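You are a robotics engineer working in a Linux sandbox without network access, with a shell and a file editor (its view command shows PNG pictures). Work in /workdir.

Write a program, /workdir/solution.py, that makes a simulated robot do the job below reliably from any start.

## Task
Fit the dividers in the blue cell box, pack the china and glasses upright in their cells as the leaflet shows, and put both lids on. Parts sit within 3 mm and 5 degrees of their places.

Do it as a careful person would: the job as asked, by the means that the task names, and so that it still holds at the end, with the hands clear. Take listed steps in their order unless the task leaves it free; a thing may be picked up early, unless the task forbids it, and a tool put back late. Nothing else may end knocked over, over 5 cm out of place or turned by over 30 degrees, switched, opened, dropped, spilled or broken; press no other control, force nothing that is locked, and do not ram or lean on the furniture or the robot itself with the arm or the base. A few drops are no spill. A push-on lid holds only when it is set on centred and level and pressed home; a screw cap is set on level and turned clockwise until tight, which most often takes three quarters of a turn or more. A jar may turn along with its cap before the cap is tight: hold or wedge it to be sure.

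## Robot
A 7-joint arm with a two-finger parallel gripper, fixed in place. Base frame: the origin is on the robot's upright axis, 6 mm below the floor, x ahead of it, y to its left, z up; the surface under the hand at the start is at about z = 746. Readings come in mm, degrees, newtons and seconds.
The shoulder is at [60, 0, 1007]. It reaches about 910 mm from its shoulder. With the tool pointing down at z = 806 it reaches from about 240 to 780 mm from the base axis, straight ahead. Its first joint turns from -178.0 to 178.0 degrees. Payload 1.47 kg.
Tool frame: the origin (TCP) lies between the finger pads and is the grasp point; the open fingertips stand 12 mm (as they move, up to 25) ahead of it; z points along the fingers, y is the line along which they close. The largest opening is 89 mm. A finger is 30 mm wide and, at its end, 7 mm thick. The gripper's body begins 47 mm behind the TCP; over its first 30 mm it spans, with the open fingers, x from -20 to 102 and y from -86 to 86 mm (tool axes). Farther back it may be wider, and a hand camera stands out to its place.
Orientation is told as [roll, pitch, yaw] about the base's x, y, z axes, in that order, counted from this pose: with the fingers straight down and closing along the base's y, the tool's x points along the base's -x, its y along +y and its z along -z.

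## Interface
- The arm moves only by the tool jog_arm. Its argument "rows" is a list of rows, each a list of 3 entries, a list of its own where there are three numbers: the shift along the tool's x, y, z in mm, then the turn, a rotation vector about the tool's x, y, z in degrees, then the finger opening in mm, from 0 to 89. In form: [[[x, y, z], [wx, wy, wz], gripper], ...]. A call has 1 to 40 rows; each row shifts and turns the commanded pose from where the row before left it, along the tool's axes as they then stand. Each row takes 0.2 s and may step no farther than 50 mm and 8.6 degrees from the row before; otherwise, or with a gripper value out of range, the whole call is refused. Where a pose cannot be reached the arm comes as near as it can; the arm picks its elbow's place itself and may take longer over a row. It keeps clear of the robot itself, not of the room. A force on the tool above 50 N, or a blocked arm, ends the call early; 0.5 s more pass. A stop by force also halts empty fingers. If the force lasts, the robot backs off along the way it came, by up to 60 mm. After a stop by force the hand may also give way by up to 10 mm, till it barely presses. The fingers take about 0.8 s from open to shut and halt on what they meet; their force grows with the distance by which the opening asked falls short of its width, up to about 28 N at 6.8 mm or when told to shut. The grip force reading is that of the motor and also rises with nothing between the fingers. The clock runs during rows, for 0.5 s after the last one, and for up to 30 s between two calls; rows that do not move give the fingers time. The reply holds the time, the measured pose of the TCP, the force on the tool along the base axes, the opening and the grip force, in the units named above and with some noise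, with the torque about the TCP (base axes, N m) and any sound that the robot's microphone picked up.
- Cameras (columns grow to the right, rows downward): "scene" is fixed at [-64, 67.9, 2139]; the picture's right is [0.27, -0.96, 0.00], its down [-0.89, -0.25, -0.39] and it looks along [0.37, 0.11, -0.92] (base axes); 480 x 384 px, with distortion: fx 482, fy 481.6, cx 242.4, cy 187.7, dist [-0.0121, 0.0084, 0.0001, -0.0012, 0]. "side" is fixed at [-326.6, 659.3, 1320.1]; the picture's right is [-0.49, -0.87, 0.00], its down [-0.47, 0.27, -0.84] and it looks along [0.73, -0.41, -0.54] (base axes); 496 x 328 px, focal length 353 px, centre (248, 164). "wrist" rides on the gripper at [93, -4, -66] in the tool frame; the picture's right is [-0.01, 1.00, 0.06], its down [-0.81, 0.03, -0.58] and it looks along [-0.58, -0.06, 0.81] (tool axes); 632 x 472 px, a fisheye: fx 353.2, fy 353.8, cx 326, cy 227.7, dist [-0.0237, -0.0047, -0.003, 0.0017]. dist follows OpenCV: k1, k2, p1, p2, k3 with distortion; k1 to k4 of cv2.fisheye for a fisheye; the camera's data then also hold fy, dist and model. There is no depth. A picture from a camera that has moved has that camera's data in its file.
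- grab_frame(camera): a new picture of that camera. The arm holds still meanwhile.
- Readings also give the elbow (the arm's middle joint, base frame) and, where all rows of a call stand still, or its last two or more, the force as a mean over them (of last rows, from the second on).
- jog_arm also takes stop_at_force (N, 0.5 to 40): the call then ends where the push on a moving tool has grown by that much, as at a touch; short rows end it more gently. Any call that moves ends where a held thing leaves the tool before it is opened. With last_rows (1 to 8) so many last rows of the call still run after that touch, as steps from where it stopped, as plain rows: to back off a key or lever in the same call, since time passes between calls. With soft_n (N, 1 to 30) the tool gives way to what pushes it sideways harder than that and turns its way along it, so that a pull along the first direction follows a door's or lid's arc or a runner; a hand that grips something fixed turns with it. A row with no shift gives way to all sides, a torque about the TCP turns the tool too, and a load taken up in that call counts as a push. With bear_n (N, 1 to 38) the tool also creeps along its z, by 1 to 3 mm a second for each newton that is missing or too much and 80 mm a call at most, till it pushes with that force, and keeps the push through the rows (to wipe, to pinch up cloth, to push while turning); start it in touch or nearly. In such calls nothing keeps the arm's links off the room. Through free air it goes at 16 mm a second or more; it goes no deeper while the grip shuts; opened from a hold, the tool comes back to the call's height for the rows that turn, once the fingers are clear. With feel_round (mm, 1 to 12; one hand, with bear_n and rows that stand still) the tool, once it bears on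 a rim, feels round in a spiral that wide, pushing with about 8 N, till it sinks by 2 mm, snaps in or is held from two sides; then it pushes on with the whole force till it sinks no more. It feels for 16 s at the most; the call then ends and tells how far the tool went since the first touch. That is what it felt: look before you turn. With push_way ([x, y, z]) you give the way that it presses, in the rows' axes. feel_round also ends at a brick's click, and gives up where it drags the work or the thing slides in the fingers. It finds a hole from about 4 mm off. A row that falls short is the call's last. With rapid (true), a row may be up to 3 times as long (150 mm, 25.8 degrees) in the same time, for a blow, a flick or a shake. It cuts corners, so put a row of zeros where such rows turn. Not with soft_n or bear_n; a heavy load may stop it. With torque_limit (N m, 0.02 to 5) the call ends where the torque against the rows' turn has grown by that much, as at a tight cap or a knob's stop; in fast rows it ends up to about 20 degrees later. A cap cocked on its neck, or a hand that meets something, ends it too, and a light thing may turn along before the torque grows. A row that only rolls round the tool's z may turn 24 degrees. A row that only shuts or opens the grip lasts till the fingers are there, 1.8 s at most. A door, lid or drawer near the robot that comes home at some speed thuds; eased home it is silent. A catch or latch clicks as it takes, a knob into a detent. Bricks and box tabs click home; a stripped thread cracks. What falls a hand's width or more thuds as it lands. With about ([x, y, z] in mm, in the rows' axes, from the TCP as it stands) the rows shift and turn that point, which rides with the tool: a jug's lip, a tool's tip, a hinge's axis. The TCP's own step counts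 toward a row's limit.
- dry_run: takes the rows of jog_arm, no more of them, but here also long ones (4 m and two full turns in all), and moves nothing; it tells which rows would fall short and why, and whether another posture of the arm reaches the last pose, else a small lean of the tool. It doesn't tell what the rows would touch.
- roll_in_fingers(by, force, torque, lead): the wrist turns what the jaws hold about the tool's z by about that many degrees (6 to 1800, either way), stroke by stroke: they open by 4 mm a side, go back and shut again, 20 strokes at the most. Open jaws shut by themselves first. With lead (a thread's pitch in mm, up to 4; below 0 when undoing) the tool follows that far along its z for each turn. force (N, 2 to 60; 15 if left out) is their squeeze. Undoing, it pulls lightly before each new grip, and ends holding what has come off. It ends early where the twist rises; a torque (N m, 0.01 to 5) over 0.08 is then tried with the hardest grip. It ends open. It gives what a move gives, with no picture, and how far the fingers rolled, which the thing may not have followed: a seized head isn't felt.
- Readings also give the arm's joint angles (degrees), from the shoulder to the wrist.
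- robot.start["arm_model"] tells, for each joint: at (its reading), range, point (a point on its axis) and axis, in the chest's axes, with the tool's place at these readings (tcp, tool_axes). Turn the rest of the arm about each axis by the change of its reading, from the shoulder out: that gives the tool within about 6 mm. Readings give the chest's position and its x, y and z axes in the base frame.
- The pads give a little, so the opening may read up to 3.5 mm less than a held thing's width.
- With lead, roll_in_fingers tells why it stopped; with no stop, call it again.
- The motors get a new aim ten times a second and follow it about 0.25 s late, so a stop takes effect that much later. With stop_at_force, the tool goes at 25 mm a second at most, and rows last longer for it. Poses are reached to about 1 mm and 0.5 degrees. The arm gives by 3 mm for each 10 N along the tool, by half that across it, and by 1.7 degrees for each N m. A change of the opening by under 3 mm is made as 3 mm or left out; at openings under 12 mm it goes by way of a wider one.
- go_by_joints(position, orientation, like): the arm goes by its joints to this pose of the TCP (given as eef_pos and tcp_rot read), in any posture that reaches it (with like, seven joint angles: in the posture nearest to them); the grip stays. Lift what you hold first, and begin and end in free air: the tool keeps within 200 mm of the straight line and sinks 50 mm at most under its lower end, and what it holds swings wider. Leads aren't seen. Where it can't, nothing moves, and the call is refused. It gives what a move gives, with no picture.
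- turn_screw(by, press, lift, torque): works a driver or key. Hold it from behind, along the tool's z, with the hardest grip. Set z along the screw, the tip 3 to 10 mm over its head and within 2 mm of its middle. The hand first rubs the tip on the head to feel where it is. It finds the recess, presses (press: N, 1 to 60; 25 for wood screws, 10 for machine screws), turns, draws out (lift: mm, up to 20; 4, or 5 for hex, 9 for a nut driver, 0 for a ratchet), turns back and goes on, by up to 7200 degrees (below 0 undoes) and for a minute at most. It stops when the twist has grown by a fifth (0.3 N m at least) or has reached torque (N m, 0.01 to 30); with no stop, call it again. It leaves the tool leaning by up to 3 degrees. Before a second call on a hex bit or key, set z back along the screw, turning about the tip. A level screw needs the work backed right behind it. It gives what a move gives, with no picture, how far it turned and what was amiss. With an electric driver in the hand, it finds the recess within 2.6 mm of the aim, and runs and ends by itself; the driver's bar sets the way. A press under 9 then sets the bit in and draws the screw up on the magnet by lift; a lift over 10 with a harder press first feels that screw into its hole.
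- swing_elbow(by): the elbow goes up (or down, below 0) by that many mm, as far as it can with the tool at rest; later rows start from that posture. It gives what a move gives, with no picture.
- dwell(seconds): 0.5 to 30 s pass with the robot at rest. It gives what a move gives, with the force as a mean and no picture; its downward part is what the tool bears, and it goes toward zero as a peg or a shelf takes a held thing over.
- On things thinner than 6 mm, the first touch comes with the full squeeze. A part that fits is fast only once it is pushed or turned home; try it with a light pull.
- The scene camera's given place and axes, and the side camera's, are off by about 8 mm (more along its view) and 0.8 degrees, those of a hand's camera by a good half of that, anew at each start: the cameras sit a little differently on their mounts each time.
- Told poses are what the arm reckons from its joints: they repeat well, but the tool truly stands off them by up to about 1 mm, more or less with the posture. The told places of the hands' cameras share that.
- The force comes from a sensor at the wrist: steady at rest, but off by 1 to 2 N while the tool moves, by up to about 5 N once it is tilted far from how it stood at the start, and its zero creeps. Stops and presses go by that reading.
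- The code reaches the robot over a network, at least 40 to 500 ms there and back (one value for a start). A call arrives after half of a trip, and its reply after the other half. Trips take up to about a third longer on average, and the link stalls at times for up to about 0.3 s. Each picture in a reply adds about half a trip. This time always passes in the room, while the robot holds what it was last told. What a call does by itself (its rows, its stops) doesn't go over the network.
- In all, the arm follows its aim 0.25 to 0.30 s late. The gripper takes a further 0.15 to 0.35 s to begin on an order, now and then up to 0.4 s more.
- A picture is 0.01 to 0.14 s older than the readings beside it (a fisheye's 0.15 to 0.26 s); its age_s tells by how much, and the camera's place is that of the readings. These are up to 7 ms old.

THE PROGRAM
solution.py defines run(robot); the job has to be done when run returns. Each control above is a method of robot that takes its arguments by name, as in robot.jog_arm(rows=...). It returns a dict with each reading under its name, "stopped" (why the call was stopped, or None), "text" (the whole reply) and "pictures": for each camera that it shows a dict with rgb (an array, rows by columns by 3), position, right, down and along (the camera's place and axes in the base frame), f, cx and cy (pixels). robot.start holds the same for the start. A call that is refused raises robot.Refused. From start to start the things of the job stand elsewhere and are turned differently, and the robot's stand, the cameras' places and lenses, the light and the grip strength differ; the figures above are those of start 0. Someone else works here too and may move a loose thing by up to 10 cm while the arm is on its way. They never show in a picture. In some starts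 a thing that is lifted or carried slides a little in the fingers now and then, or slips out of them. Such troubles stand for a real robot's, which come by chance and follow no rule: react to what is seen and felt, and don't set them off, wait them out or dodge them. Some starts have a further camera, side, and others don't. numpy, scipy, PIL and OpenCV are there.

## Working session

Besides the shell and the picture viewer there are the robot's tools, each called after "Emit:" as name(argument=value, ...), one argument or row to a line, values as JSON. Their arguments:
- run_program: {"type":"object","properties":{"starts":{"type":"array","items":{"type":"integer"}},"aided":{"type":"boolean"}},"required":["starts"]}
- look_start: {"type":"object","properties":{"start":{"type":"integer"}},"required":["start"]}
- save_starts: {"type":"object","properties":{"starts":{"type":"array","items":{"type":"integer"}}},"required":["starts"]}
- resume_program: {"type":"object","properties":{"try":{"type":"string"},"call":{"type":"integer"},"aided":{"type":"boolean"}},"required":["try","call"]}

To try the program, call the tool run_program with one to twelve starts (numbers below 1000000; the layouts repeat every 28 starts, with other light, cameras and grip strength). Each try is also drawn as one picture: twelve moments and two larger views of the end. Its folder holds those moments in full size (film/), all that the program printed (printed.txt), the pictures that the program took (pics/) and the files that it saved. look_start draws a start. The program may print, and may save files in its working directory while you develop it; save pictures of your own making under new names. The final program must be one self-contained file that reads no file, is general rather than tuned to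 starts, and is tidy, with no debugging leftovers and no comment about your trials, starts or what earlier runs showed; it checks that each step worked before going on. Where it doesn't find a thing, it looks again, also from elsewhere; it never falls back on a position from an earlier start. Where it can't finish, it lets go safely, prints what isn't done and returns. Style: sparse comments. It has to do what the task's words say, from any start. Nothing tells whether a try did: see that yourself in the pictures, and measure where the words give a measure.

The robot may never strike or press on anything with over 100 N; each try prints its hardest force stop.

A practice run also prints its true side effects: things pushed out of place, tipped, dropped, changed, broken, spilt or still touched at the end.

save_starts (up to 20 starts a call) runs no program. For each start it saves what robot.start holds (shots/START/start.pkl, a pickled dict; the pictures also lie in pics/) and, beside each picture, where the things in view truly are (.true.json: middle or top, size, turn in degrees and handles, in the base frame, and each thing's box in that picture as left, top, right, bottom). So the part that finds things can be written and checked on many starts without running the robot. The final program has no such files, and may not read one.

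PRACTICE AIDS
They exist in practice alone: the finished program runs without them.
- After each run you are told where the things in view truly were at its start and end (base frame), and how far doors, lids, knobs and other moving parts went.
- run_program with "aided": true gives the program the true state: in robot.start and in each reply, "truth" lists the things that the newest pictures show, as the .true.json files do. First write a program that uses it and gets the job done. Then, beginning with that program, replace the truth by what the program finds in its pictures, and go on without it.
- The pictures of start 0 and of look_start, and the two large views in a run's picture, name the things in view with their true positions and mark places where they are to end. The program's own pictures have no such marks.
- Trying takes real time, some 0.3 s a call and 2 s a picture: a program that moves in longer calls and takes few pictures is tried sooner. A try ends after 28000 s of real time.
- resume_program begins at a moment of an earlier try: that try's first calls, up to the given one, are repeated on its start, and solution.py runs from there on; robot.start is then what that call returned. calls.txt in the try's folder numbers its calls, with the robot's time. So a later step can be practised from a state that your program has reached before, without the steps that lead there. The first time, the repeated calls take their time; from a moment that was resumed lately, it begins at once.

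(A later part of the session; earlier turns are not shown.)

View /workdir/v/m1.png

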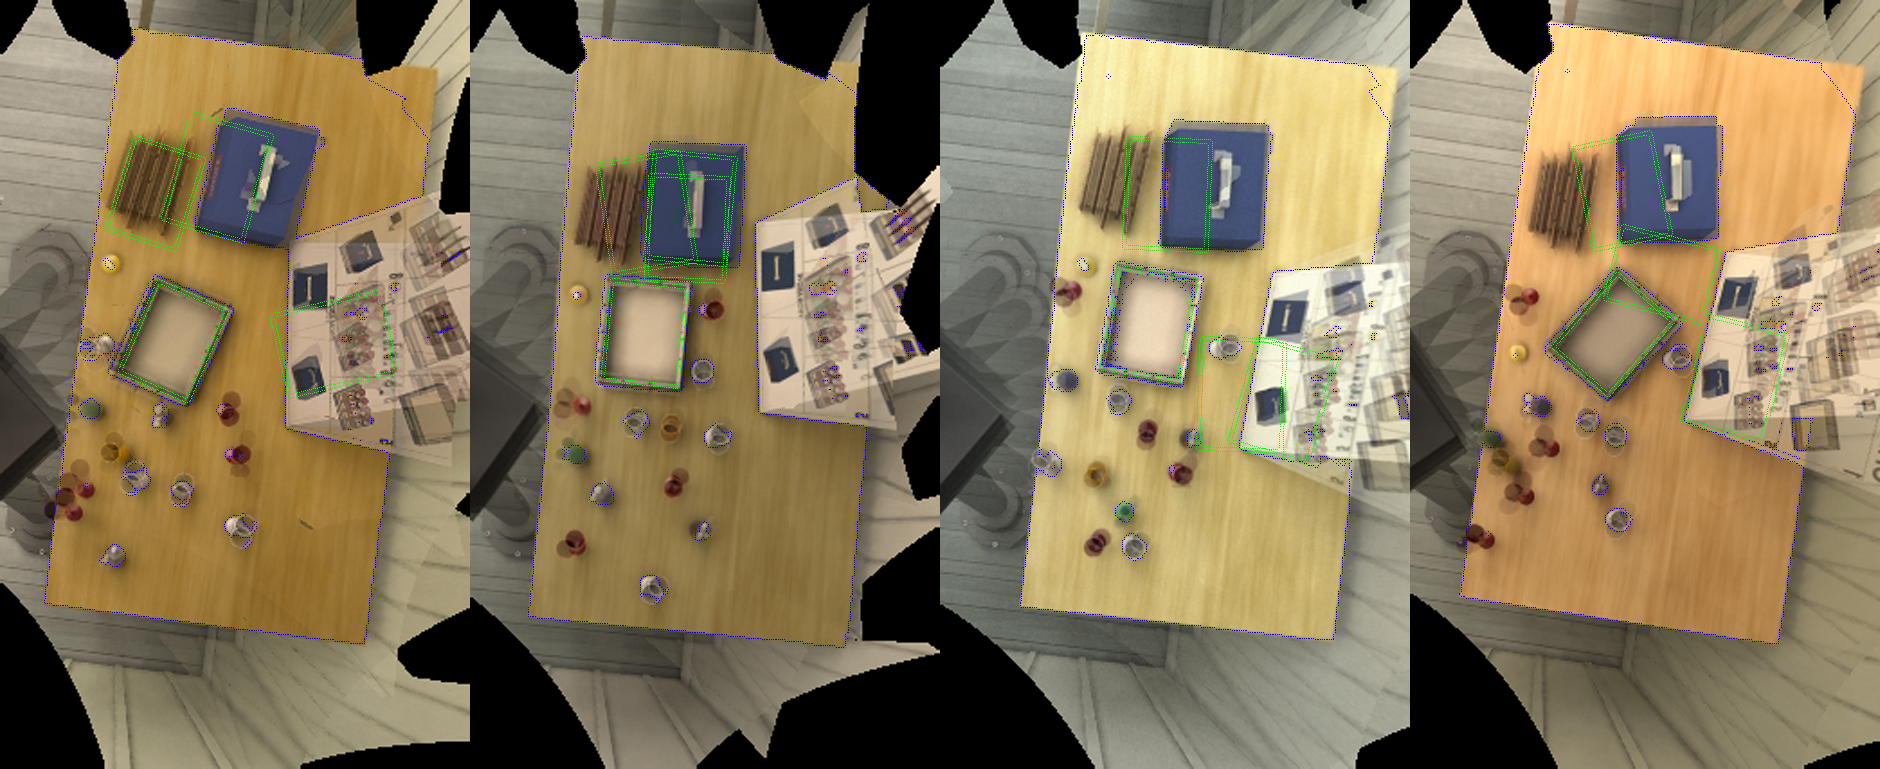

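```bash
cd /workdir && ls && cat build.sh && wc -l parts/* && cat parts/00_head.py parts/10_view.py
```

```text
build.sh
dbg_snap.py
dv.py
ld.py
lib.py
mont.py
parts
pics
runs
shots
solution.py
src
start0
t1.py
t2.py
t3.py
t4.py
tr.py
v
#!/bin/bash
cd /workdir; cat parts/*.py > ${1:-lib.py}
   92 parts/00_head.py
  199 parts/10_view.py
  131 parts/20_shapes.py
   84 parts/30_find.py
   91 parts/50_arm.py
  597 total
"""Packs the china box: dividers, glasses, egg cups, cruets, pot lid, box lid."""
from dataclasses import dataclass

import cv2
import numpy as np
from scipy import ndimage
from scipy.spatial.transform import Rotation

UP = np.array([0.0, 0.0, 1.0])
HAND_DOWN = np.diag([-1.0, 1.0, -1.0])


# ---------------------------------------------------------------- geometry

def turn(vector):
    return Rotation.from_rotvec(np.array(vector, float), degrees=True).as_matrix()


def turn_of(matrix):
    return Rotation.from_matrix(matrix).as_rotvec(degrees=True)


def yawed(angle):
    c, s = np.cos(np.radians(angle)), np.sin(np.radians(angle))
    return np.array([[c, -s, 0.0], [s, c, 0.0], [0.0, 0.0, 1.0]])


def heading(angle):
    return yawed(angle)[:, 0]


def bearing(vector):
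    return float(np.degrees(np.arctan2(vector[1], vector[0])))


def wrap(angle, period=360.0):
    return (angle + period / 2) % period - period / 2


def norm(vectors):
    return np.linalg.norm(vectors, axis=-1)


def unit(vectors):
    return vectors / (norm(vectors)[..., None] + 1e-12)


def at_height(point, z):
    return np.array([point[0], point[1], z], float)


def apart(a, b):
    return float(np.hypot(a[0] - b[0], a[1] - b[1]))


def hand_axes(yaw, pitch=0.0):
    """The camera looks along yaw; a positive pitch swings the fingers toward its side."""
    return yawed(yaw) @ turn([0, pitch, 0]) @ HAND_DOWN


@dataclass
class Pose:
    p: np.ndarray
    R: np.ndarray

    def __call__(self, points):
        return np.asarray(points, float) @ self.R.T + self.p

    def __matmul__(self, other):
        return Pose(self(other.p), self.R @ other.R)

    def local(self, points):
        return (np.asarray(points, float) - self.p) @ self.R

    def inverse(self):
        return Pose(-self.p @ self.R, self.R.T)

    def shifted(self, by):
        return Pose(self.p + by, self.R)

    def nudged(self, step):
        return self @ Pose(np.asarray(step[:3], float), turn(step[3:6]))

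    @property
    def yaw(self):
        return bearing(self.R[:, 0])

    @property
    def tilt(self):
        return float(np.degrees(np.arccos(np.clip(self.R[2, 2], -1, 1))))


# ---------------------------------------------------------------- pictures

class View:
    """A picture with its camera. mount is the shared correction of the told camera pose."""

    def __init__(self, picture, mount=None, hand=None, gap=89.0):
        self.rgb = np.ascontiguousarray(picture["rgb"]).astype(np.float32)
        axes = np.array([picture[k] for k in ("right", "down", "along")], float).T
        self.told = Pose(np.array(picture["position"], float), turn(turn_of(axes)))
        self.focal = np.array([picture["f"], picture.get("fy", picture["f"])], float)
        self.centre = np.array([picture["cx"], picture["cy"]], float)
        self.fisheye = picture.get("model") == "fisheye"
        self.dist = np.array(picture.get("dist", np.zeros(5)), float)
        self.hand = hand
        self.remount(np.zeros(6) if mount is None else mount)
        red, green, blue = np.moveaxis(cv2.GaussianBlur(self.rgb, (0, 0), 0.7), -1, 0)
        self.tones = np.dstack([(red + green + blue) / 3, 1.5 * (red - green),
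                                1.2 * ((red + green) / 2 - blue)])
        self.clear = np.ones(self.rgb.shape[:2], np.float32)
        self.clear[[0, 1, -2, -1]] = 0
        self.clear[:, [0, 1, -2, -1]] = 0
        if hand is not None:
            self._mask_gripper(gap)

    def remount(self, mount):
        self.pose = self.told.nudged(mount)

    def _mask_gripper(self, gap):
        black = (cv2.blur(self.rgb.max(axis=2), (3, 3)) < 9).astype(np.uint8)
        _, labels = cv2.connectedComponents(black)
        corners = [k for k in labels[[0, 0, -1, -1], [0, -1, 0, -1]] if k]
        self.clear[cv2.dilate(np.isin(labels, corners).astype(np.uint8), np.ones((13, 13))) > 0] = 0
        for low, high in finger_blocks(gap) + [(np.array([-40, -60, -90]), np.array([30, 60, -45]))]:
            self.hide(self.hand(block_points(low - 1.5, high + 1.5, 12)))

    def hide(self, points):
        hull = cv2.convexHull(self.project(points).round().astype(np.int32))
        cv2.fillConvexPoly(self.clear, hull, 0.0)

    def project(self, points):
        x, y, z = np.moveaxis(self.pose.local(points), -1, 0)
        k = self.dist
        if self.fisheye:
            r = np.hypot(x, y) + 1e-9
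            t = np.arctan2(r, z)
            t2 = t * t
            gain = t * (1 + t2 * (k[0] + t2 * (k[1] + t2 * (k[2] + t2 * k[3])))) / r
        else:
            z = np.maximum(z, 1.0)
            r2 = np.minimum((x * x + y * y) / (z * z), 2.0)
            gain = (1 + r2 * (k[0] + r2 * k[1])) / z
        return np.stack([x * gain, y * gain], -1) * self.focal + self.centre

    def sees(self, points):
        return sample(self.clear, self.project(points)) > 0.99


def sample(image, pixels):
    flat = np.asarray(pixels, np.float32).reshape(-1, 2)
    padded = np.concatenate([flat, np.zeros((1024 - len(flat) % 1024, 2), np.float32)])
    values = cv2.remap(image, padded.reshape(-1, 1024, 2), None, cv2.INTER_LINEAR)
    return values.reshape(len(padded), -1)[:len(flat)].reshape(np.shape(pixels)[:-1] + image.shape[2:])


def block_points(low, high, step):
    axes = [np.linspace(a, b, int(np.ceil((b - a) / step)) + 1) for a, b in zip(low, high)]
    return np.stack(np.meshgrid(*axes), -1).reshape(-1, 3)


def tip_reach(gap):
    return float(np.sqrt(55.0 ** 2 - (gap / 2 - 9) ** 2) - 29.8)


def finger_blocks(gap):
    """The fingers as boxes in the tool frame: tip, shank and linkage on either side."""
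    tip, inner = tip_reach(gap), gap / 2
    blocks = []
    for half_width, near, far, back, front in ((15, inner, inner + 7.2, tip - 17, tip),
                                               (15, inner, inner + 10, tip - 40, tip - 17),
                                               (19, inner, inner + 20, tip - 54, tip - 40),
                                               (19, inner, inner * 0.7 + 55, -90, tip - 54)):
        blocks.append((np.array([-half_width, near, back]), np.array([half_width, far, front])))
        blocks.append((np.array([-half_width, -far, back]), np.array([half_width, -near, front])))
    return blocks


# ---------------------------------------------------------------- fitting outlines

STEP, FALLING, RISING, DARK_LINE = range(4)


@dataclass
class Edges:
    """Points on an outline, with the way along it, the way across it and the look expected."""
    points: np.ndarray
    along: np.ndarray
    across: np.ndarray
    look: np.ndarray

    def __getitem__(self, keep):
        return Edges(self.points[keep], self.along[keep], self.across[keep], self.look[keep])

    def __len__(self):
        return len(self.points)


def join(edges):
    return Edges(*[np.concatenate([getattr(e, name) for e in edges])
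                   for name in ("points", "along", "across", "look")])


def line(a, b, across, look=STEP, step=4.0):
    a, b = np.array(a, float), np.array(b, float)
    n = max(2, int(norm(b - a) / step) + 1)
    return Edges(np.linspace(a, b, n), np.tile(unit(b - a), (n, 1)),
                 np.tile(np.array(across, float), (n, 1)), np.full(n, look))


def trace(view, edges, pose, scale, reach):
    """Looks across each model point for its edge: pixels, normals, strengths, and which are in view."""
    points = pose(edges.points * scale)
    pixels = view.project(points)
    along = unit(view.project(points + edges.along @ pose.R.T) - pixels)
    normals = along[:, ::-1] * [1, -1]
    side = np.sum((view.project(points + edges.across @ pose.R.T) - pixels) * normals, -1)
    normals *= np.where(side < 0, -1, 1)[:, None]
    offsets = np.arange(-reach - 4, reach + 4.1, 0.5)
    grid = pixels[:, None] + offsets[:, None] * normals[:, None]
    profile = sum(sample(view.tones, grid + k * along[:, None]) for k in (-1.5, 0, 1.5)) / 3
    slope = profile[:, 10:-6] - profile[:, 6:-10]
    grey = profile[..., 0]
    valley = np.minimum(grey[:, 16:], grey[:, :-16]) - (grey[:, 6:-10] + grey[:, 8:-8] + grey[:, 10:-6]) / 3
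    size = norm(slope)
    response = np.choose(edges.look[:, None], [size, size * (slope[..., 0] < 0), size * (slope[..., 0] > 0),
                                               np.maximum(valley, 0)])
    clear = sample(view.clear, grid[:, 8:-8]) > 0.99
    response = response * clear / (grey.mean(1, keepdims=True) + 25)
    offsets = offsets[8:-8]
    peaks = np.zeros_like(response)
    inner = response[:, 1:-1]
    peaks[:, 1:-1] = inner * ((inner >= response[:, 2:]) & (inner >= response[:, :-2])
                              & clear[:, 2:] & clear[:, :-2])
    best = np.argmax(np.sqrt(peaks) * np.exp(-0.5 * (offsets / reach) ** 2), 1).clip(1, len(offsets) - 2)
    rows = np.arange(len(best))
    before, top, after = (response[rows, best + k] for k in (-1, 0, 1))
    shift = offsets[best] + np.clip(0.25 * (after - before) / (2 * top - before - after + 1e-9), -0.25, 0.25)
    strength = np.clip((peaks[rows, best] - 0.015) / 0.06, 0, 1)
    visible = clear[:, len(offsets) // 2]
    return pixels + shift[:, None] * normals, normals, strength * visible, visible


@dataclass
class Fit:
    pose: Pose
    scale: float
    mount: np.ndarray
    quality: float
    seen: float


def fit(views, shape, pose, scale, give, reaches=(8, 5, 3, 2, 2), stretch=0.0, mount=None):
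    """Moves a shape onto its edges in the views.

    give holds how far each of the pose's six parts may go, in the shape's own axes. With stretch the
    scale is fitted too, and with mount the camera's seat. quality is the share of the outline found.
    """
    sigma = np.r_[give, stretch, np.zeros(6) if mount is None else [5, 5, 5, 0.5, 0.5, 0.5]]
    free = np.flatnonzero(sigma)
    state = np.r_[np.zeros(7), np.zeros(6) if mount is None else mount]

    def placed(state):
        if mount is not None:
            for view in views:
                view.remount(state[7:])
        return pose.nudged(state), scale + state[6]

    def misses(state):
        at, size = placed(state)
        return np.concatenate([np.sum((view.project(at(edges.points * size)) - pixels) * normals, -1)
                               for view, edges, (pixels, normals, _, _) in zip(views, outlines, traces)])

    for reach in reaches:
        at, size = placed(state)
        outlines = [shape.edges(at.local(view.pose.p) / size) for view in views]
        traces = [trace(view, edges, at, size, reach) for view, edges in zip(views, outlines)]
        strength = np.concatenate([t[2] for t in traces])
        miss = misses(state)
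        slopes = np.array([(misses(state + 1e-3 * sigma * np.eye(13)[k]) - miss) * 1e3 for k in free]).T
        step = np.zeros(len(free))
        for width in np.array([0.6, 0.45, 0.35, 0.3, 0.25]) * reach:
            weighted = slopes.T * (strength / (1 + ((miss + slopes @ step) / width) ** 2) ** 2)
            step = -np.linalg.solve(weighted @ slopes + 2 * np.eye(len(free)),
                                    weighted @ miss + 2 * state[free] / sigma[free])
        state[free] += step * sigma[free]
    visible = np.concatenate([t[3] for t in traces])
    found = np.sum(strength * np.exp(-0.5 * misses(state) ** 2))
    return Fit(*placed(state), state[7:], float(found / max(visible.sum(), 20)), float(visible.mean()))
```

```bash
cd /workdir && cat parts/20_shapes.py parts/30_find.py parts/50_arm.py
```

```text
# ---------------------------------------------------------------- the kit, in mm at scale 1

PITCH = 54.0
SIDES = (-1, 1)


def rim_sides(half, z, margin):
    """The four sides of a level rectangle: ends and outward way of each."""
    for axis in (0, 1):
        for sign in SIDES:
            out, along = sign * np.eye(3)[axis], np.eye(3)[1 - axis] * (half[1 - axis] - margin)
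            middle = out * half[axis] + UP * z
            yield middle - along, middle + along, out


class Box:
    """x runs along the labelled front, y to the back."""
    outer, inner, base = (113.45, 86.45), (105.85, 78.9), (116.7, 89.7)
    height, shoulder, floor = 46.5, 26.0, 4.0

    def __init__(self, open_grooves=True):
        self.open_grooves = open_grooves

    def edges(self, eye):
        parts = []
        for a, b, out in rim_sides(self.outer, self.height, 4):
            lean = (eye - a) @ out / (eye[2] - a[2])
            if lean < -0.22:
                parts.append(line(a, b, out))
            elif lean < -0.02:
                parts.append(line(a, b, out, FALLING))
            elif lean > 0.15:
                parts.append(line(at_height(a, self.shoulder), at_height(b, self.shoulder), out, FALLING))
        for a, b, out in rim_sides(self.inner, self.height - 1, 4):
            lean = (eye - a) @ out / (eye[2] - a[2])
            if lean < 0.4:
                parts.append(line(a, b, out, RISING))
            if lean < -0.25 and self.open_grooves:
                along = unit(b - a)
                for place in (-0.5, 0.5) if out[0] else (-1, 0, 1):
                    top = (a + b) / 2 + along * place * PITCH
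                    parts.append(line(top - 8 * UP, top - 34 * UP, along, DARK_LINE))
        return join(parts)

    def hull(self):
        return block_points((-self.base[0], -self.base[1], self.height - 1), (*self.base, self.height), 6)


class Lid:
    """x runs along the handle."""
    half, height = (116.7, 89.7), 58.0
    bar, bar_bottom, bar_top = (48.0, 8.0), 76.0, 84.0
    foot = (65.0, 12.0)

    def edges(self, eye):
        parts = []
        for a, b, out in rim_sides(self.half, self.height, 4):
            z = 0 if (eye - a) @ out > 0 else self.height
            parts.append(line(at_height(a, z), at_height(b, z), out))
        for a, b, out in rim_sides(self.bar, self.bar_top, 8):
            if out[1]:
                z = self.bar_bottom + 1 if (eye - a) @ out > 0 else self.bar_top - 1
                parts.append(line(at_height(a, z), at_height(b, z), out, FALLING))
        for a, b, out in rim_sides(self.foot, self.height + 0.7, 2):
            if out[0] and (a - eye) @ out < 0.4 * (eye[2] - a[2]):
                parts.append(line(a, b, out, FALLING, 1.5))
                for sign in SIDES:
                    corner = (a + b) / 2 + [0, sign * self.foot[1], 0]
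                    parts.append(line(corner - 2 * out, corner - 12 * out, [0, sign, 0], FALLING, 2))
        return join(parts)

    def hull(self):
        top = block_points((-self.half[0], -self.half[1], self.height - 1), (*self.half, self.height), 8)
        return np.r_[top, block_points((-self.bar[0], -self.bar[1], self.bar_bottom), (*self.bar, self.bar_top), 8)]


class Turned:
    """A piece turned about z, from its profile of (radius, height) and the rings that show on it."""

    def __init__(self, profile, mouth=None, rings=()):
        self.profile = np.array(profile, float)
        self.mouth, self.rings = mouth, rings
        self.height, self.widest = self.profile[-1, 1], self.profile[:, 0].max()

    def radius(self, z):
        return np.interp(z, self.profile[:, 1], self.profile[:, 0], left=-1, right=-1)

    def _pierces(self, points, eye, distances):
        path = points[:, None] + unit(eye - points)[:, None] * distances[:, None]
        return (norm(path[..., :2]) < self.radius(path[..., 2]) - 0.1).any(1)

    @staticmethod
    def _circle(radius, z):
        angles = np.linspace(0, 2 * np.pi, int(radius * 3) + 8, endpoint=False)
        out = np.c_[np.cos(angles), np.sin(angles), 0 * angles]
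        return Edges(out * radius + UP * z, np.cross(UP, out), out, np.full(len(out), STEP))

    def edges(self, eye):
        parts = [self._circle(r, z) for r, z in self.profile[:-1]]
        distance, facing = np.hypot(eye[0], eye[1]) + 1e-6, bearing(eye)
        for (r0, z0), (r1, z1) in zip(self.profile, self.profile[1:]):
            cosine = (r0 + (r1 - r0) / (z1 - z0) * (eye[2] - z0)) / distance
            if abs(cosine) < 1 and z1 - z0 > 2.5:
                for sign in SIDES:
                    out = heading(facing + sign * np.degrees(np.arccos(cosine)))
                    parts.append(line(out * r0 + UP * z0, out * r1 + UP * z1, out, step=2.5)[1:])
        steps = np.r_[0.7, 1.5, 3, 5, np.arange(8, 80, 4)]
        outline = join(parts)
        outline = outline[~self._pierces(outline.points, eye, np.r_[steps, -steps])]
        rings = [self._circle(self.radius(z), z) for z in (*self.rings, self.height)]
        if self.mouth and eye[2] > self.height:
            rings.append(self._circle(self.mouth, self.height))
            rings[-1].look[:] = RISING
        rings = join(rings)
        return join([outline, rings[~self._pierces(rings.points, eye, steps)]])

    def hull(self):
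        return np.concatenate([self._circle(self.radius(z), z).points[::2]
                               for z in np.linspace(0, self.height, int(self.height / 6) + 2)])


GLASS = Turned([(19.3, 0), (19.3, 1.5), (6, 4), (3.6, 7), (3.6, 31), (7, 35), (13, 41), (16.5, 54), (17.6, 74)], 16)
EGG_CUP = Turned([(19.3, 0), (19.3, 1.5), (9, 5), (7.5, 8), (7.5, 17), (11, 22), (16, 29), (19, 42), (20.2, 60.5)],
                 17.8, (49, 55))
SHAKER = Turned([(19, 0), (20, 3), (19, 26), (14.6, 47), (14.8, 61.5), (8, 69.5)], None, (47, 61.5))
VASE = Turned([(14, 0), (19.7, 13), (19, 29), (9.5, 49), (9.3, 67), (12, 74.5)], 9)
POT = Turned([(18, 0), (20, 3), (20, 56.5)], 17.5)
POT_LID = Turned([(16.5, 0), (16.5, 3.9), (20.3, 4), (20.3, 6), (4.5, 10), (4.5, 12), (7, 18), (7, 21), (5.5, 22.8)])
LID = Lid()


# ---------------------------------------------------------------- finding things

class Plan:
    """A level grid onto which pictures are laid."""

    def __init__(self, centre, half, cell, yaw=0.0):
        self.cell, self.frame = cell, Pose(np.array(centre, float), yawed(yaw))
        self.half = np.ceil(np.broadcast_to(half, 2) / cell)
        x, y = np.meshgrid(*[np.arange(-n, n + 1) * cell for n in self.half])
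        self.points = self.frame(np.dstack([x, y, 0 * x]))

    def cells(self, points):
        return self.frame.local(points)[..., :2] / self.cell + self.half

    def place(self, cells):
        flat = (np.asarray(cells, float) - self.half) * self.cell
        return self.frame(np.concatenate([flat, 0 * flat[..., :1]], -1))

    def lay(self, view, image, lift=0.0):
        pixels = view.project(self.points + UP * lift)
        return sample(image, pixels), cv2.erode((sample(view.clear, pixels) > 0.99).astype(np.uint8), None) > 0


def edge_field(tones, blur, level=0.03):
    """Edges as complex numbers: size up to 1, angle twice that of the edge's normal."""
    tones = cv2.GaussianBlur(tones, (0, 0), blur)
    light = cv2.GaussianBlur(tones[..., 0], (0, 0), 3) + 25
    slope = cv2.Sobel(tones, cv2.CV_32F, 1, 0) + 1j * cv2.Sobel(tones, cv2.CV_32F, 0, 1)
    field = np.sum(slope ** 2, -1) / (8 * light) ** 2
    return field / (np.abs(field) + level ** 2)


def peaks(score, spacing, count):
    rows, columns = np.nonzero((score == ndimage.maximum_filter(score, spacing)) & (score > 0))
    order = np.argsort(-score[rows, columns])[:count]
    return list(zip(rows[order], columns[order]))


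def warmth(rgb):
    return np.log((rgb[..., 0] + 10) / (rgb[..., 2] + 10))


def otsu(values):
    level, _ = cv2.threshold(np.clip(values * 128 + 64, 0, 255).astype(np.uint8), 0, 1, cv2.THRESH_OTSU)
    return (level - 64) / 128


def mosaic(plan, views, lift=0.0):
    """Each place as the steepest views of it show it."""
    total, weights = 0.0, 1e-9
    for view in views:
        colour, clear = plan.lay(view, view.rgb, lift)
        weight = clear * unit(view.pose.p - plan.points)[..., 2] ** 12
        total, weights = total + colour * weight[..., None], weights + weight
    return (total / weights[..., None]).astype(np.float32), weights > 1e-3


def rectangles(plan, views, half, lift, allowed):
    """Likely poses and scales of a level rectangle that stands lift over the plan, best first."""
    total, weights = 0.0, 0.1
    for view in views:
        tones, clear = plan.lay(view, view.tones, lift)
        weight = ndimage.binary_erosion(clear, iterations=2) * unit(view.pose.p - plan.points)[..., 2] ** 6
        total, weights = total + edge_field(tones, 0.6, 0.05) * weight, weights + weight
    field = ndimage.gaussian_filter(total / weights, 1.2)
    best = np.zeros(field.shape)
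    chosen = np.zeros(field.shape + (2,))
    n = int(1.15 * np.hypot(*half) / plan.cell) + 1
    for yaw in range(0, 180, 4):
        across = (field * np.exp(-2j * np.radians(yaw))).real.astype(np.float32)
        for scale in (0.96, 1.04, 1.12):
            score = []
            for a, b, out in rim_sides(half, 0, 6):
                kernel = np.zeros((2 * n + 1, 2 * n + 1), np.float32)
                ends = (np.array([a, b]) @ yawed(yaw).T * scale / plan.cell + n)[:, :2].round().astype(int)
                cv2.line(kernel, *ends.tolist(), 1.0)
                score.append(cv2.filter2D(across, -1, kernel / kernel.sum()) * (1 if out[0] else -1))
            score = np.mean(score, 0) + np.min(score, 0)
            chosen[score > best] = yaw, scale
            best = np.maximum(best, score)
    return [(Pose(plan.points[at], plan.frame.R @ yawed(chosen[at][0])), chosen[at][1])
            for at in peaks(best * allowed, 9, 4)]


# ---------------------------------------------------------------- the arm

class Trouble(Exception):
    pass


class Kinematics:
    def __init__(self, start):
        model, chest = start["arm_model"], np.array(start["chest position"], float)
        self.zero = np.array(model["at"], float)
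        self.limits = np.array(model["range"], float)
        self.points = np.array(model["point"], float) + chest
        self.axes = unit(np.array(model["axis"], float))
        self.tool = Pose(np.array(model["tcp"], float) + chest, np.array(model["tool_axes"], float).T)
        self.shoulder = self.points[0]

    def forward(self, joints):
        turns = Rotation.from_rotvec(self.axes * (joints - self.zero)[:, None], degrees=True).as_matrix()
        R, p, points, axes = np.eye(3), np.zeros(3), [], []
        for point, axis, step in zip(self.points, self.axes, turns):
            points.append(R @ point + p)
            axes.append(R @ axis)
            p, R = p + R @ (point - step @ point), R @ step
        return Pose(p, R) @ self.tool, np.array(points), np.array(axes)

    def solve(self, pose, bend=36.0):
        """Joints for the pose with the elbow up and still bent, or None."""
        azimuth = bearing(pose.p - self.shoulder)
        joints = np.array([azimuth, 15, 0, 95, 0, 60, wrap(azimuth - bearing(pose.R[:, 1]) - 90)])
        free = [0, 1, 3, 4, 5, 6]
        for _ in range(25):
            tool, points, axes = self.forward(joints)
            error = np.r_[pose.p - tool.p, 300 * np.radians(turn_of(pose.R @ tool.R.T))]
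            if norm(error) < 0.5:
                joints[6] = wrap(joints[6])
                inside = np.all((joints > self.limits[:, 0] + 8) & (joints < self.limits[:, 1] - 8))
                return joints if inside and joints[3] > bend else None
            jacobian = np.c_[np.cross(axes, tool.p - points), 300 * axes].T[:, free]
            step = np.degrees(np.linalg.solve(jacobian.T @ jacobian + 50 * np.eye(6), jacobian.T @ error))
            joints[free] += step * min(1.0, 25 / np.abs(step).max())
        return None


class Arm:
    def __init__(self, robot):
        self.robot = robot
        self.kinematics = Kinematics(robot.start)
        self.shoulder = self.kinematics.shoulder
        self.mount = np.zeros(6)
        self.opening = 89.0
        self._read(robot.start)
        self.aim = self.pose
        self.camera = self.pose.inverse() @ View(robot.start["pictures"]["wrist"]).told

    def _read(self, reply):
        self.pose = Pose(np.array(reply["eef_pos"], float),
                         Rotation.from_euler("xyz", reply["tcp_rot"], degrees=True).as_matrix() @ HAND_DOWN)
        self.gap = float(reply["finger_gap"])
        self.force = np.array(reply.get("mean force", reply["force"]), float)
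        self.joints = np.array(reply["joint angles"], float)
        self.stopped = reply["stopped"]
        self.reply = reply

    def reaches(self, *poses):
        return all(self.kinematics.solve(pose) is not None for pose in poses)

    def look(self):
        picture = self.robot.grab_frame(camera="wrist")["pictures"]["wrist"]
        return View(picture, self.mount, self.pose, self.gap)

    def move(self, *poses, opening=None, step=40.0, spin=8.0, rest=0, **options):
        """Straight moves through the poses; False if the robot stopped short."""
        if opening is not None:
            self.opening = float(np.clip(opening, 0, 89))
        rows, here = [], self.aim
        for pose in poses:
            shift, swing = pose.p - here.p, turn_of(here.R.T @ pose.R)
            n = max(1, int(np.ceil(max(norm(shift) / step, norm(swing) / spin))))
            rows += [[(shift / n @ here.R @ turn(swing * k / n)).tolist(), (swing / n).tolist(), self.opening]
                     for k in range(n)]
            here = pose
        rows += [[[0, 0, 0], [0, 0, 0], self.opening]] * rest
        for first in range(0, len(rows), 40):
            self._read(self.robot.jog_arm(rows=rows[first:first + 40], **options))
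            if self.stopped:
                break
        astray = norm(self.pose.p - here.p) > 4 or norm(turn_of(here.R.T @ self.pose.R)) > 2
        self.aim = self.pose if self.stopped or astray else here
        return not (self.stopped or astray)
```

```bash
cd /workdir && cat dv.py mont.py tr.py dbg_snap.py t4.py; echo ------; tail -80 runs/006_start56/solution.py; ls runs
```

```text
import sys,pickle,glob,json,time; sys.path.insert(0,'/workdir')
from lib import *
from mont import mont
np.set_printoptions(precision=2,suppress=True,linewidth=200)
def ld(f): return pickle.load(open(f,'rb'))
def up(a,k): return cv2.resize(a,None,fx=k,fy=k,interpolation=cv2.INTER_CUBIC)
def rot_of(rpy): return Rotation.from_euler('xyz',rpy,degrees=True).as_matrix()@HAND_DOWN
def view(f,mount=None,gap=89):
    p=ld(f); v=View(p,mount,Pose(np.array(p['eef']),rot_of(p['rot'])),p.get('gap',gap)); v.name=f.split('/')[-1]; return v
def bgr(v): return np.ascontiguousarray(v.rgb[...,::-1]).astype(np.uint8)
def dots(im,uv,k,col=(0,255,0),r=1):
    for u in np.asarray(uv).reshape(-1,2): cv2.circle(im,(int(round((u[0]+.5)*k-.5)),int(round((u[1]+.5)*k-.5))),r,col,-1)
def ortho(v,pose,xr,yr,res):
    X,Y=np.meshgrid(np.arange(xr[0],xr[1],res),np.arange(yr[1],yr[0],-res))
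    uv=v.project(pose(np.stack([X,Y,0*X],-1))).astype(np.float32)
    return cv2.remap(bgr(v),uv,None,cv2.INTER_CUBIC)
def grid(im,xr,yr,res,st=10):
    o=im.copy()
    for x in range(int(np.ceil(xr[0]/st))*st,int(xr[1]),st):
        c=int(round((x-xr[0])/res)); cv2.line(o,(c,0),(c,im.shape[0]),(255,255,0),1)
    for y in range(int(np.ceil(yr[0]/st))*st,int(yr[1]),st):
        c=int(round((yr[1]-y)/res)); cv2.line(o,(0,c),(im.shape[1],c),(255,255,0),1)
    o=cv2.addWeighted(o,.35,im,.65,0)
    for x in range(int(np.ceil(xr[0]/st))*st,int(xr[1]),st): cv2.putText(o,str(x),(int((x-xr[0])/res)+1,12),0,.4,(0,0,255),1)
    for y in range(int(np.ceil(yr[0]/st))*st,int(yr[1]),st): cv2.putText(o,str(y),(1,int((yr[1]-y)/res)-2),0,.4,(0,0,255),1)
    return o
def rays(v,uv):
    n=(np.asarray(uv,float)-v.centre)/v.focal; r=norm(n)+1e-12; t=r.copy(); k=v.dist
    for _ in range(8):
        t2=t*t; t=r/(1+t2*(k[0]+t2*(k[1]+t2*(k[2]+t2*k[3]))))
    return np.concatenate([n*(np.sin(t)/r)[...,None],np.cos(t)[...,None]],-1)@v.pose.R.T
import sys,cv2,numpy as np
def mont(files,cols,out,scale=1.0,crop=None):
    ims=[]
    for f in files:
        im=cv2.imread(f) if isinstance(f,str) else f
        if crop: im=im[crop[1]:crop[3],crop[0]:crop[2]]
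        if scale!=1: im=cv2.resize(im,None,fx=scale,fy=scale,interpolation=cv2.INTER_CUBIC if scale>1 else cv2.INTER_AREA)
        ims.append(im)
    h=max(i.shape[0] for i in ims);w=max(i.shape[1] for i in ims)
    rows=(len(ims)+cols-1)//cols
    M=np.zeros((rows*h,cols*w,3),np.uint8)
    for k,i in enumerate(ims):
        M[(k//cols)*h:(k//cols)*h+i.shape[0],(k%cols)*w:(k%cols)*w+i.shape[1]]=i
    cv2.imwrite(out,M)
if __name__=='__main__':
    mont(sys.argv[4:],int(sys.argv[2]),sys.argv[1],float(sys.argv[3]))
import json,glob,sys,pickle
import numpy as np
def truth(s):
    out={}
    for f in glob.glob(f'shots/{s}/pics/*.true.json'):
        for t in json.load(open(f))['things']:
            k=(t['name'],tuple(t.get('centre',t.get('top',[]))))
            t=dict(t);t.pop('box',None)
            out[k]=t
    return [out[k] for k in sorted(out)]
if __name__=='__main__':
    for s in sys.argv[1:]:
        print('---',s)
        for t in truth(s): print(t)
import pickle
def snap(arm,name):
    p=dict(arm.robot.grab_frame(camera='wrist')['pictures']['wrist']); p['eef']=arm.reply['eef_pos']; p['rot']=arm.reply['tcp_rot']; p['gap']=arm.gap
    pickle.dump(p,open(name+'.pkl','wb'))
from dv import *
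ims=[]
for r in sys.argv[1:]:
    t=time.time()
    V=[view(f) for f in sorted(glob.glob(r+'/s[0-9].pkl'))]
    az=bearing(V[len(V)//2].pose.p-[60,0,0])
    plan=Plan(np.array([60,0,740])+heading(az)*620,(520,850),4,az)
    M,ok=mosaic(plan,V); w=warmth(M); wood=(w>otsu(np.maximum(w[ok],np.percentile(w[ok],15))))&ok
    C=rectangles(plan,V,(110,83),48,ok&(w>np.percentile(w[ok],10)))
    t1=time.time()-t
    im=up(np.ascontiguousarray(M[...,::-1]).astype(np.uint8),1.8)
    cs,_=cv2.findContours(wood.astype(np.uint8),cv2.RETR_LIST,cv2.CHAIN_APPROX_NONE)
    for c in cs: dots(im,c,1.8,(255,0,0),0)
    for pose,s in C:
        near=sorted(V,key=lambda v:apart(v.pose.p,pose.p))[:3]
        f=fit(near,Box(),pose,s,[20,20,15,0,0,5],(10,8,6,4,3,2),0.06)
        print(r,pose.p,round(pose.yaw),s,'->',f.pose.p,round(f.pose.yaw,1),round(f.scale,3),round(f.quality,2),round(f.seen,2))
        dots(im,plan.cells(f.pose(Box().edges(UP*400).points*f.scale)),1.8,(0,255,0),0)
    print(t1,time.time()-t)
    ims.append(im)
mont(ims,4,'v/m1.png')
------
            m=cv2.undistortPoints(n.reshape(-1,1,2),np.eye(3),s.d).reshape(n.shape)
            q=np.concatenate([m,np.ones(m.shape[:-1]+(1,))],-1); q/=np.linalg.norm(q,axis=-1,keepdims=True)
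        return q@s.R
    def on_plane(s,uv,z):
        d=s.rays(uv); return s.pos+d*((z-s.pos[2])/d[...,2])[...,None]
class Arm:
    def __init__(s,robot):
        s.r=robot; st=robot.start; s.last=st
        s.p=np.array(st['eef_pos'],float); s.R=rot_of(st['tcp_rot']); s.g=min(89.,st['finger_gap']); s.n=0
    def rows(s,p0,Ra,p,R,g,step=45.,astep=8.):
        rv=Rot.from_matrix(Ra.T@R).as_rotvec(degrees=True)
        n=max(1,int(np.ceil(max(np.linalg.norm(p-p0)/step,np.linalg.norm(rv)/astep))))
        out=[]
        for i in range(n):
            Ri=Ra@Rot.from_rotvec(rv*i/n,degrees=True).as_matrix()
            out.append([(Ri.T@(p-p0)/n).tolist(),(rv/n).tolist(),float(g)])
        return out
    def move(s,p=None,R=None,g=None,step=45.,astep=8.,still=0,**kw):
        p=s.p if p is None else np.array(p,float); R=s.R if R is None else R; g=s.g if g is None else g
        rows=s.rows(s.p,s.R,p,R,g,step,astep)+[[[0,0,0],[0,0,0],float(g)]]*still
        for i in range(0,len(rows),40):
            s.last=s.r.jog_arm(rows=rows[i:i+40],**kw)
            if s.last['stopped']: break
        s.g=g
        if s.last['stopped']:
            s.p=np.array(s.last['eef_pos'],float); s.R=rot_of(s.last['tcp_rot'])
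        else: s.p=p; s.R=R
        return s.last
    def snap(s,name,cam='wrist'):
        o=s.r.grab_frame(camera=cam); p=dict(o['pictures'][cam])
        p['eef']=s.last['eef_pos']; p['rot']=s.last['tcp_rot']
        pickle.dump(p,open(f'{name}.pkl','wb'))
        return o
class Kin:
    def __init__(s,st):
        m=st['arm_model']; s.o=np.array(st['chest position'],float)
        s.at=np.array(m['at']); s.rng=np.array(m['range']); s.pt=np.array(m['point'])+s.o; s.ax=np.array(m['axis']); s.ax/=np.linalg.norm(s.ax,axis=1)[:,None]
        s.tcp=np.array(m['tcp'])+s.o; s.T=np.array(m['tool_axes']).T
    def fk(s,q):
        R=np.eye(3); t=np.zeros(3); P=[];A=[]
        Rs=Rot.from_rotvec(s.ax*np.radians(q-s.at)[:,None]).as_matrix()
        for i in range(7):
            P.append(R@s.pt[i]+t); A.append(R@s.ax[i])
            t=t+R@(s.pt[i]-Rs[i]@s.pt[i]); R=R@Rs[i]
        return R@s.tcp+t,R@s.T,np.array(P),np.array(A)
    def ik(s,p,R,q3=0.):
        d=p-s.pt[0]; az=np.degrees(np.arctan2(d[1],d[0]))
        q=np.array([az,10.,q3,80,0,70,0]); q[6]=(az-np.degrees(np.arctan2(R[1,0],R[0,0]))+180)%360-180
        idx=[0,1,3,4,5,6]
        for _ in range(60):
            pp,RR,P,A=s.fk(q)
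            e=np.r_[p-pp,300*Rot.from_matrix(R@RR.T).as_rotvec()]
            if np.linalg.norm(e)<0.3: break
            J=np.c_[np.cross(A,pp-P),300*A].T[:,idx]
            dq=np.degrees(np.linalg.solve(J.T@J+100*np.eye(6),J.T@e))
            q[idx]+=dq*min(1,20/np.abs(dq).max())
        else: return None
        q[6]=(q[6]+180)%360-180
        return q
def run(robot):
    A=Arm(robot); c=Cam(robot.start['pictures']['wrist']); K=Kin(robot.start)
    pickle.dump(robot.start,open('start.pkl','wb'))
    off=A.R.T@(c.pos-A.p)
    def sync(o):
        A.last=o; A.p=np.array(o['eef_pos']); A.R=rot_of(o['tcp_rot'])
    sc=Cam(robot.start['pictures']['scene'])
    az,r=np.meshgrid(np.radians(np.arange(-180,180,2.)),np.arange(400,900,20.))
    uv=sc.project(np.stack([60+r*np.cos(az),r*np.sin(az),740+0*r],-1)).astype(np.float32)
    im=cv2.GaussianBlur(sc.rgb,(0,0),1).astype(np.float32)+10
    w=np.log(im[...,0]/im[...,2]); w8=np.clip(w*128+64,0,255).astype(np.uint8)
    th,m=cv2.threshold(w8,0,1,cv2.THRESH_OTSU)
    m=cv2.remap(m,uv[...,0],uv[...,1],cv2.INTER_NEAREST)
    a=np.degrees(az[0])[m.sum(0)>=3]
    sync(A.move([A.p[0],A.p[1],1100]))
    for i,z in enumerate(np.linspace(a.min()+12,a.max()-12,7)):
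        R=rot_of([0,19,z-90]); p=np.array([60+570*np.cos(np.radians(z)),570*np.sin(np.radians(z)),1170])-R@off
        if i==0:
            q=K.ik(p,R); sync(robot.go_by_joints(position=p.tolist(),orientation=rpy_of(R).tolist(),like=q.tolist()))
        sync(A.move(p,R,still=1)); A.snap(f's{i}')
        if i in(0,6): print(p.round(),A.p,A.last['joint angles'])
002_start1
004_start0
005_start0
006_start56
006_start57
006_start58
006_start59
007_start0
```

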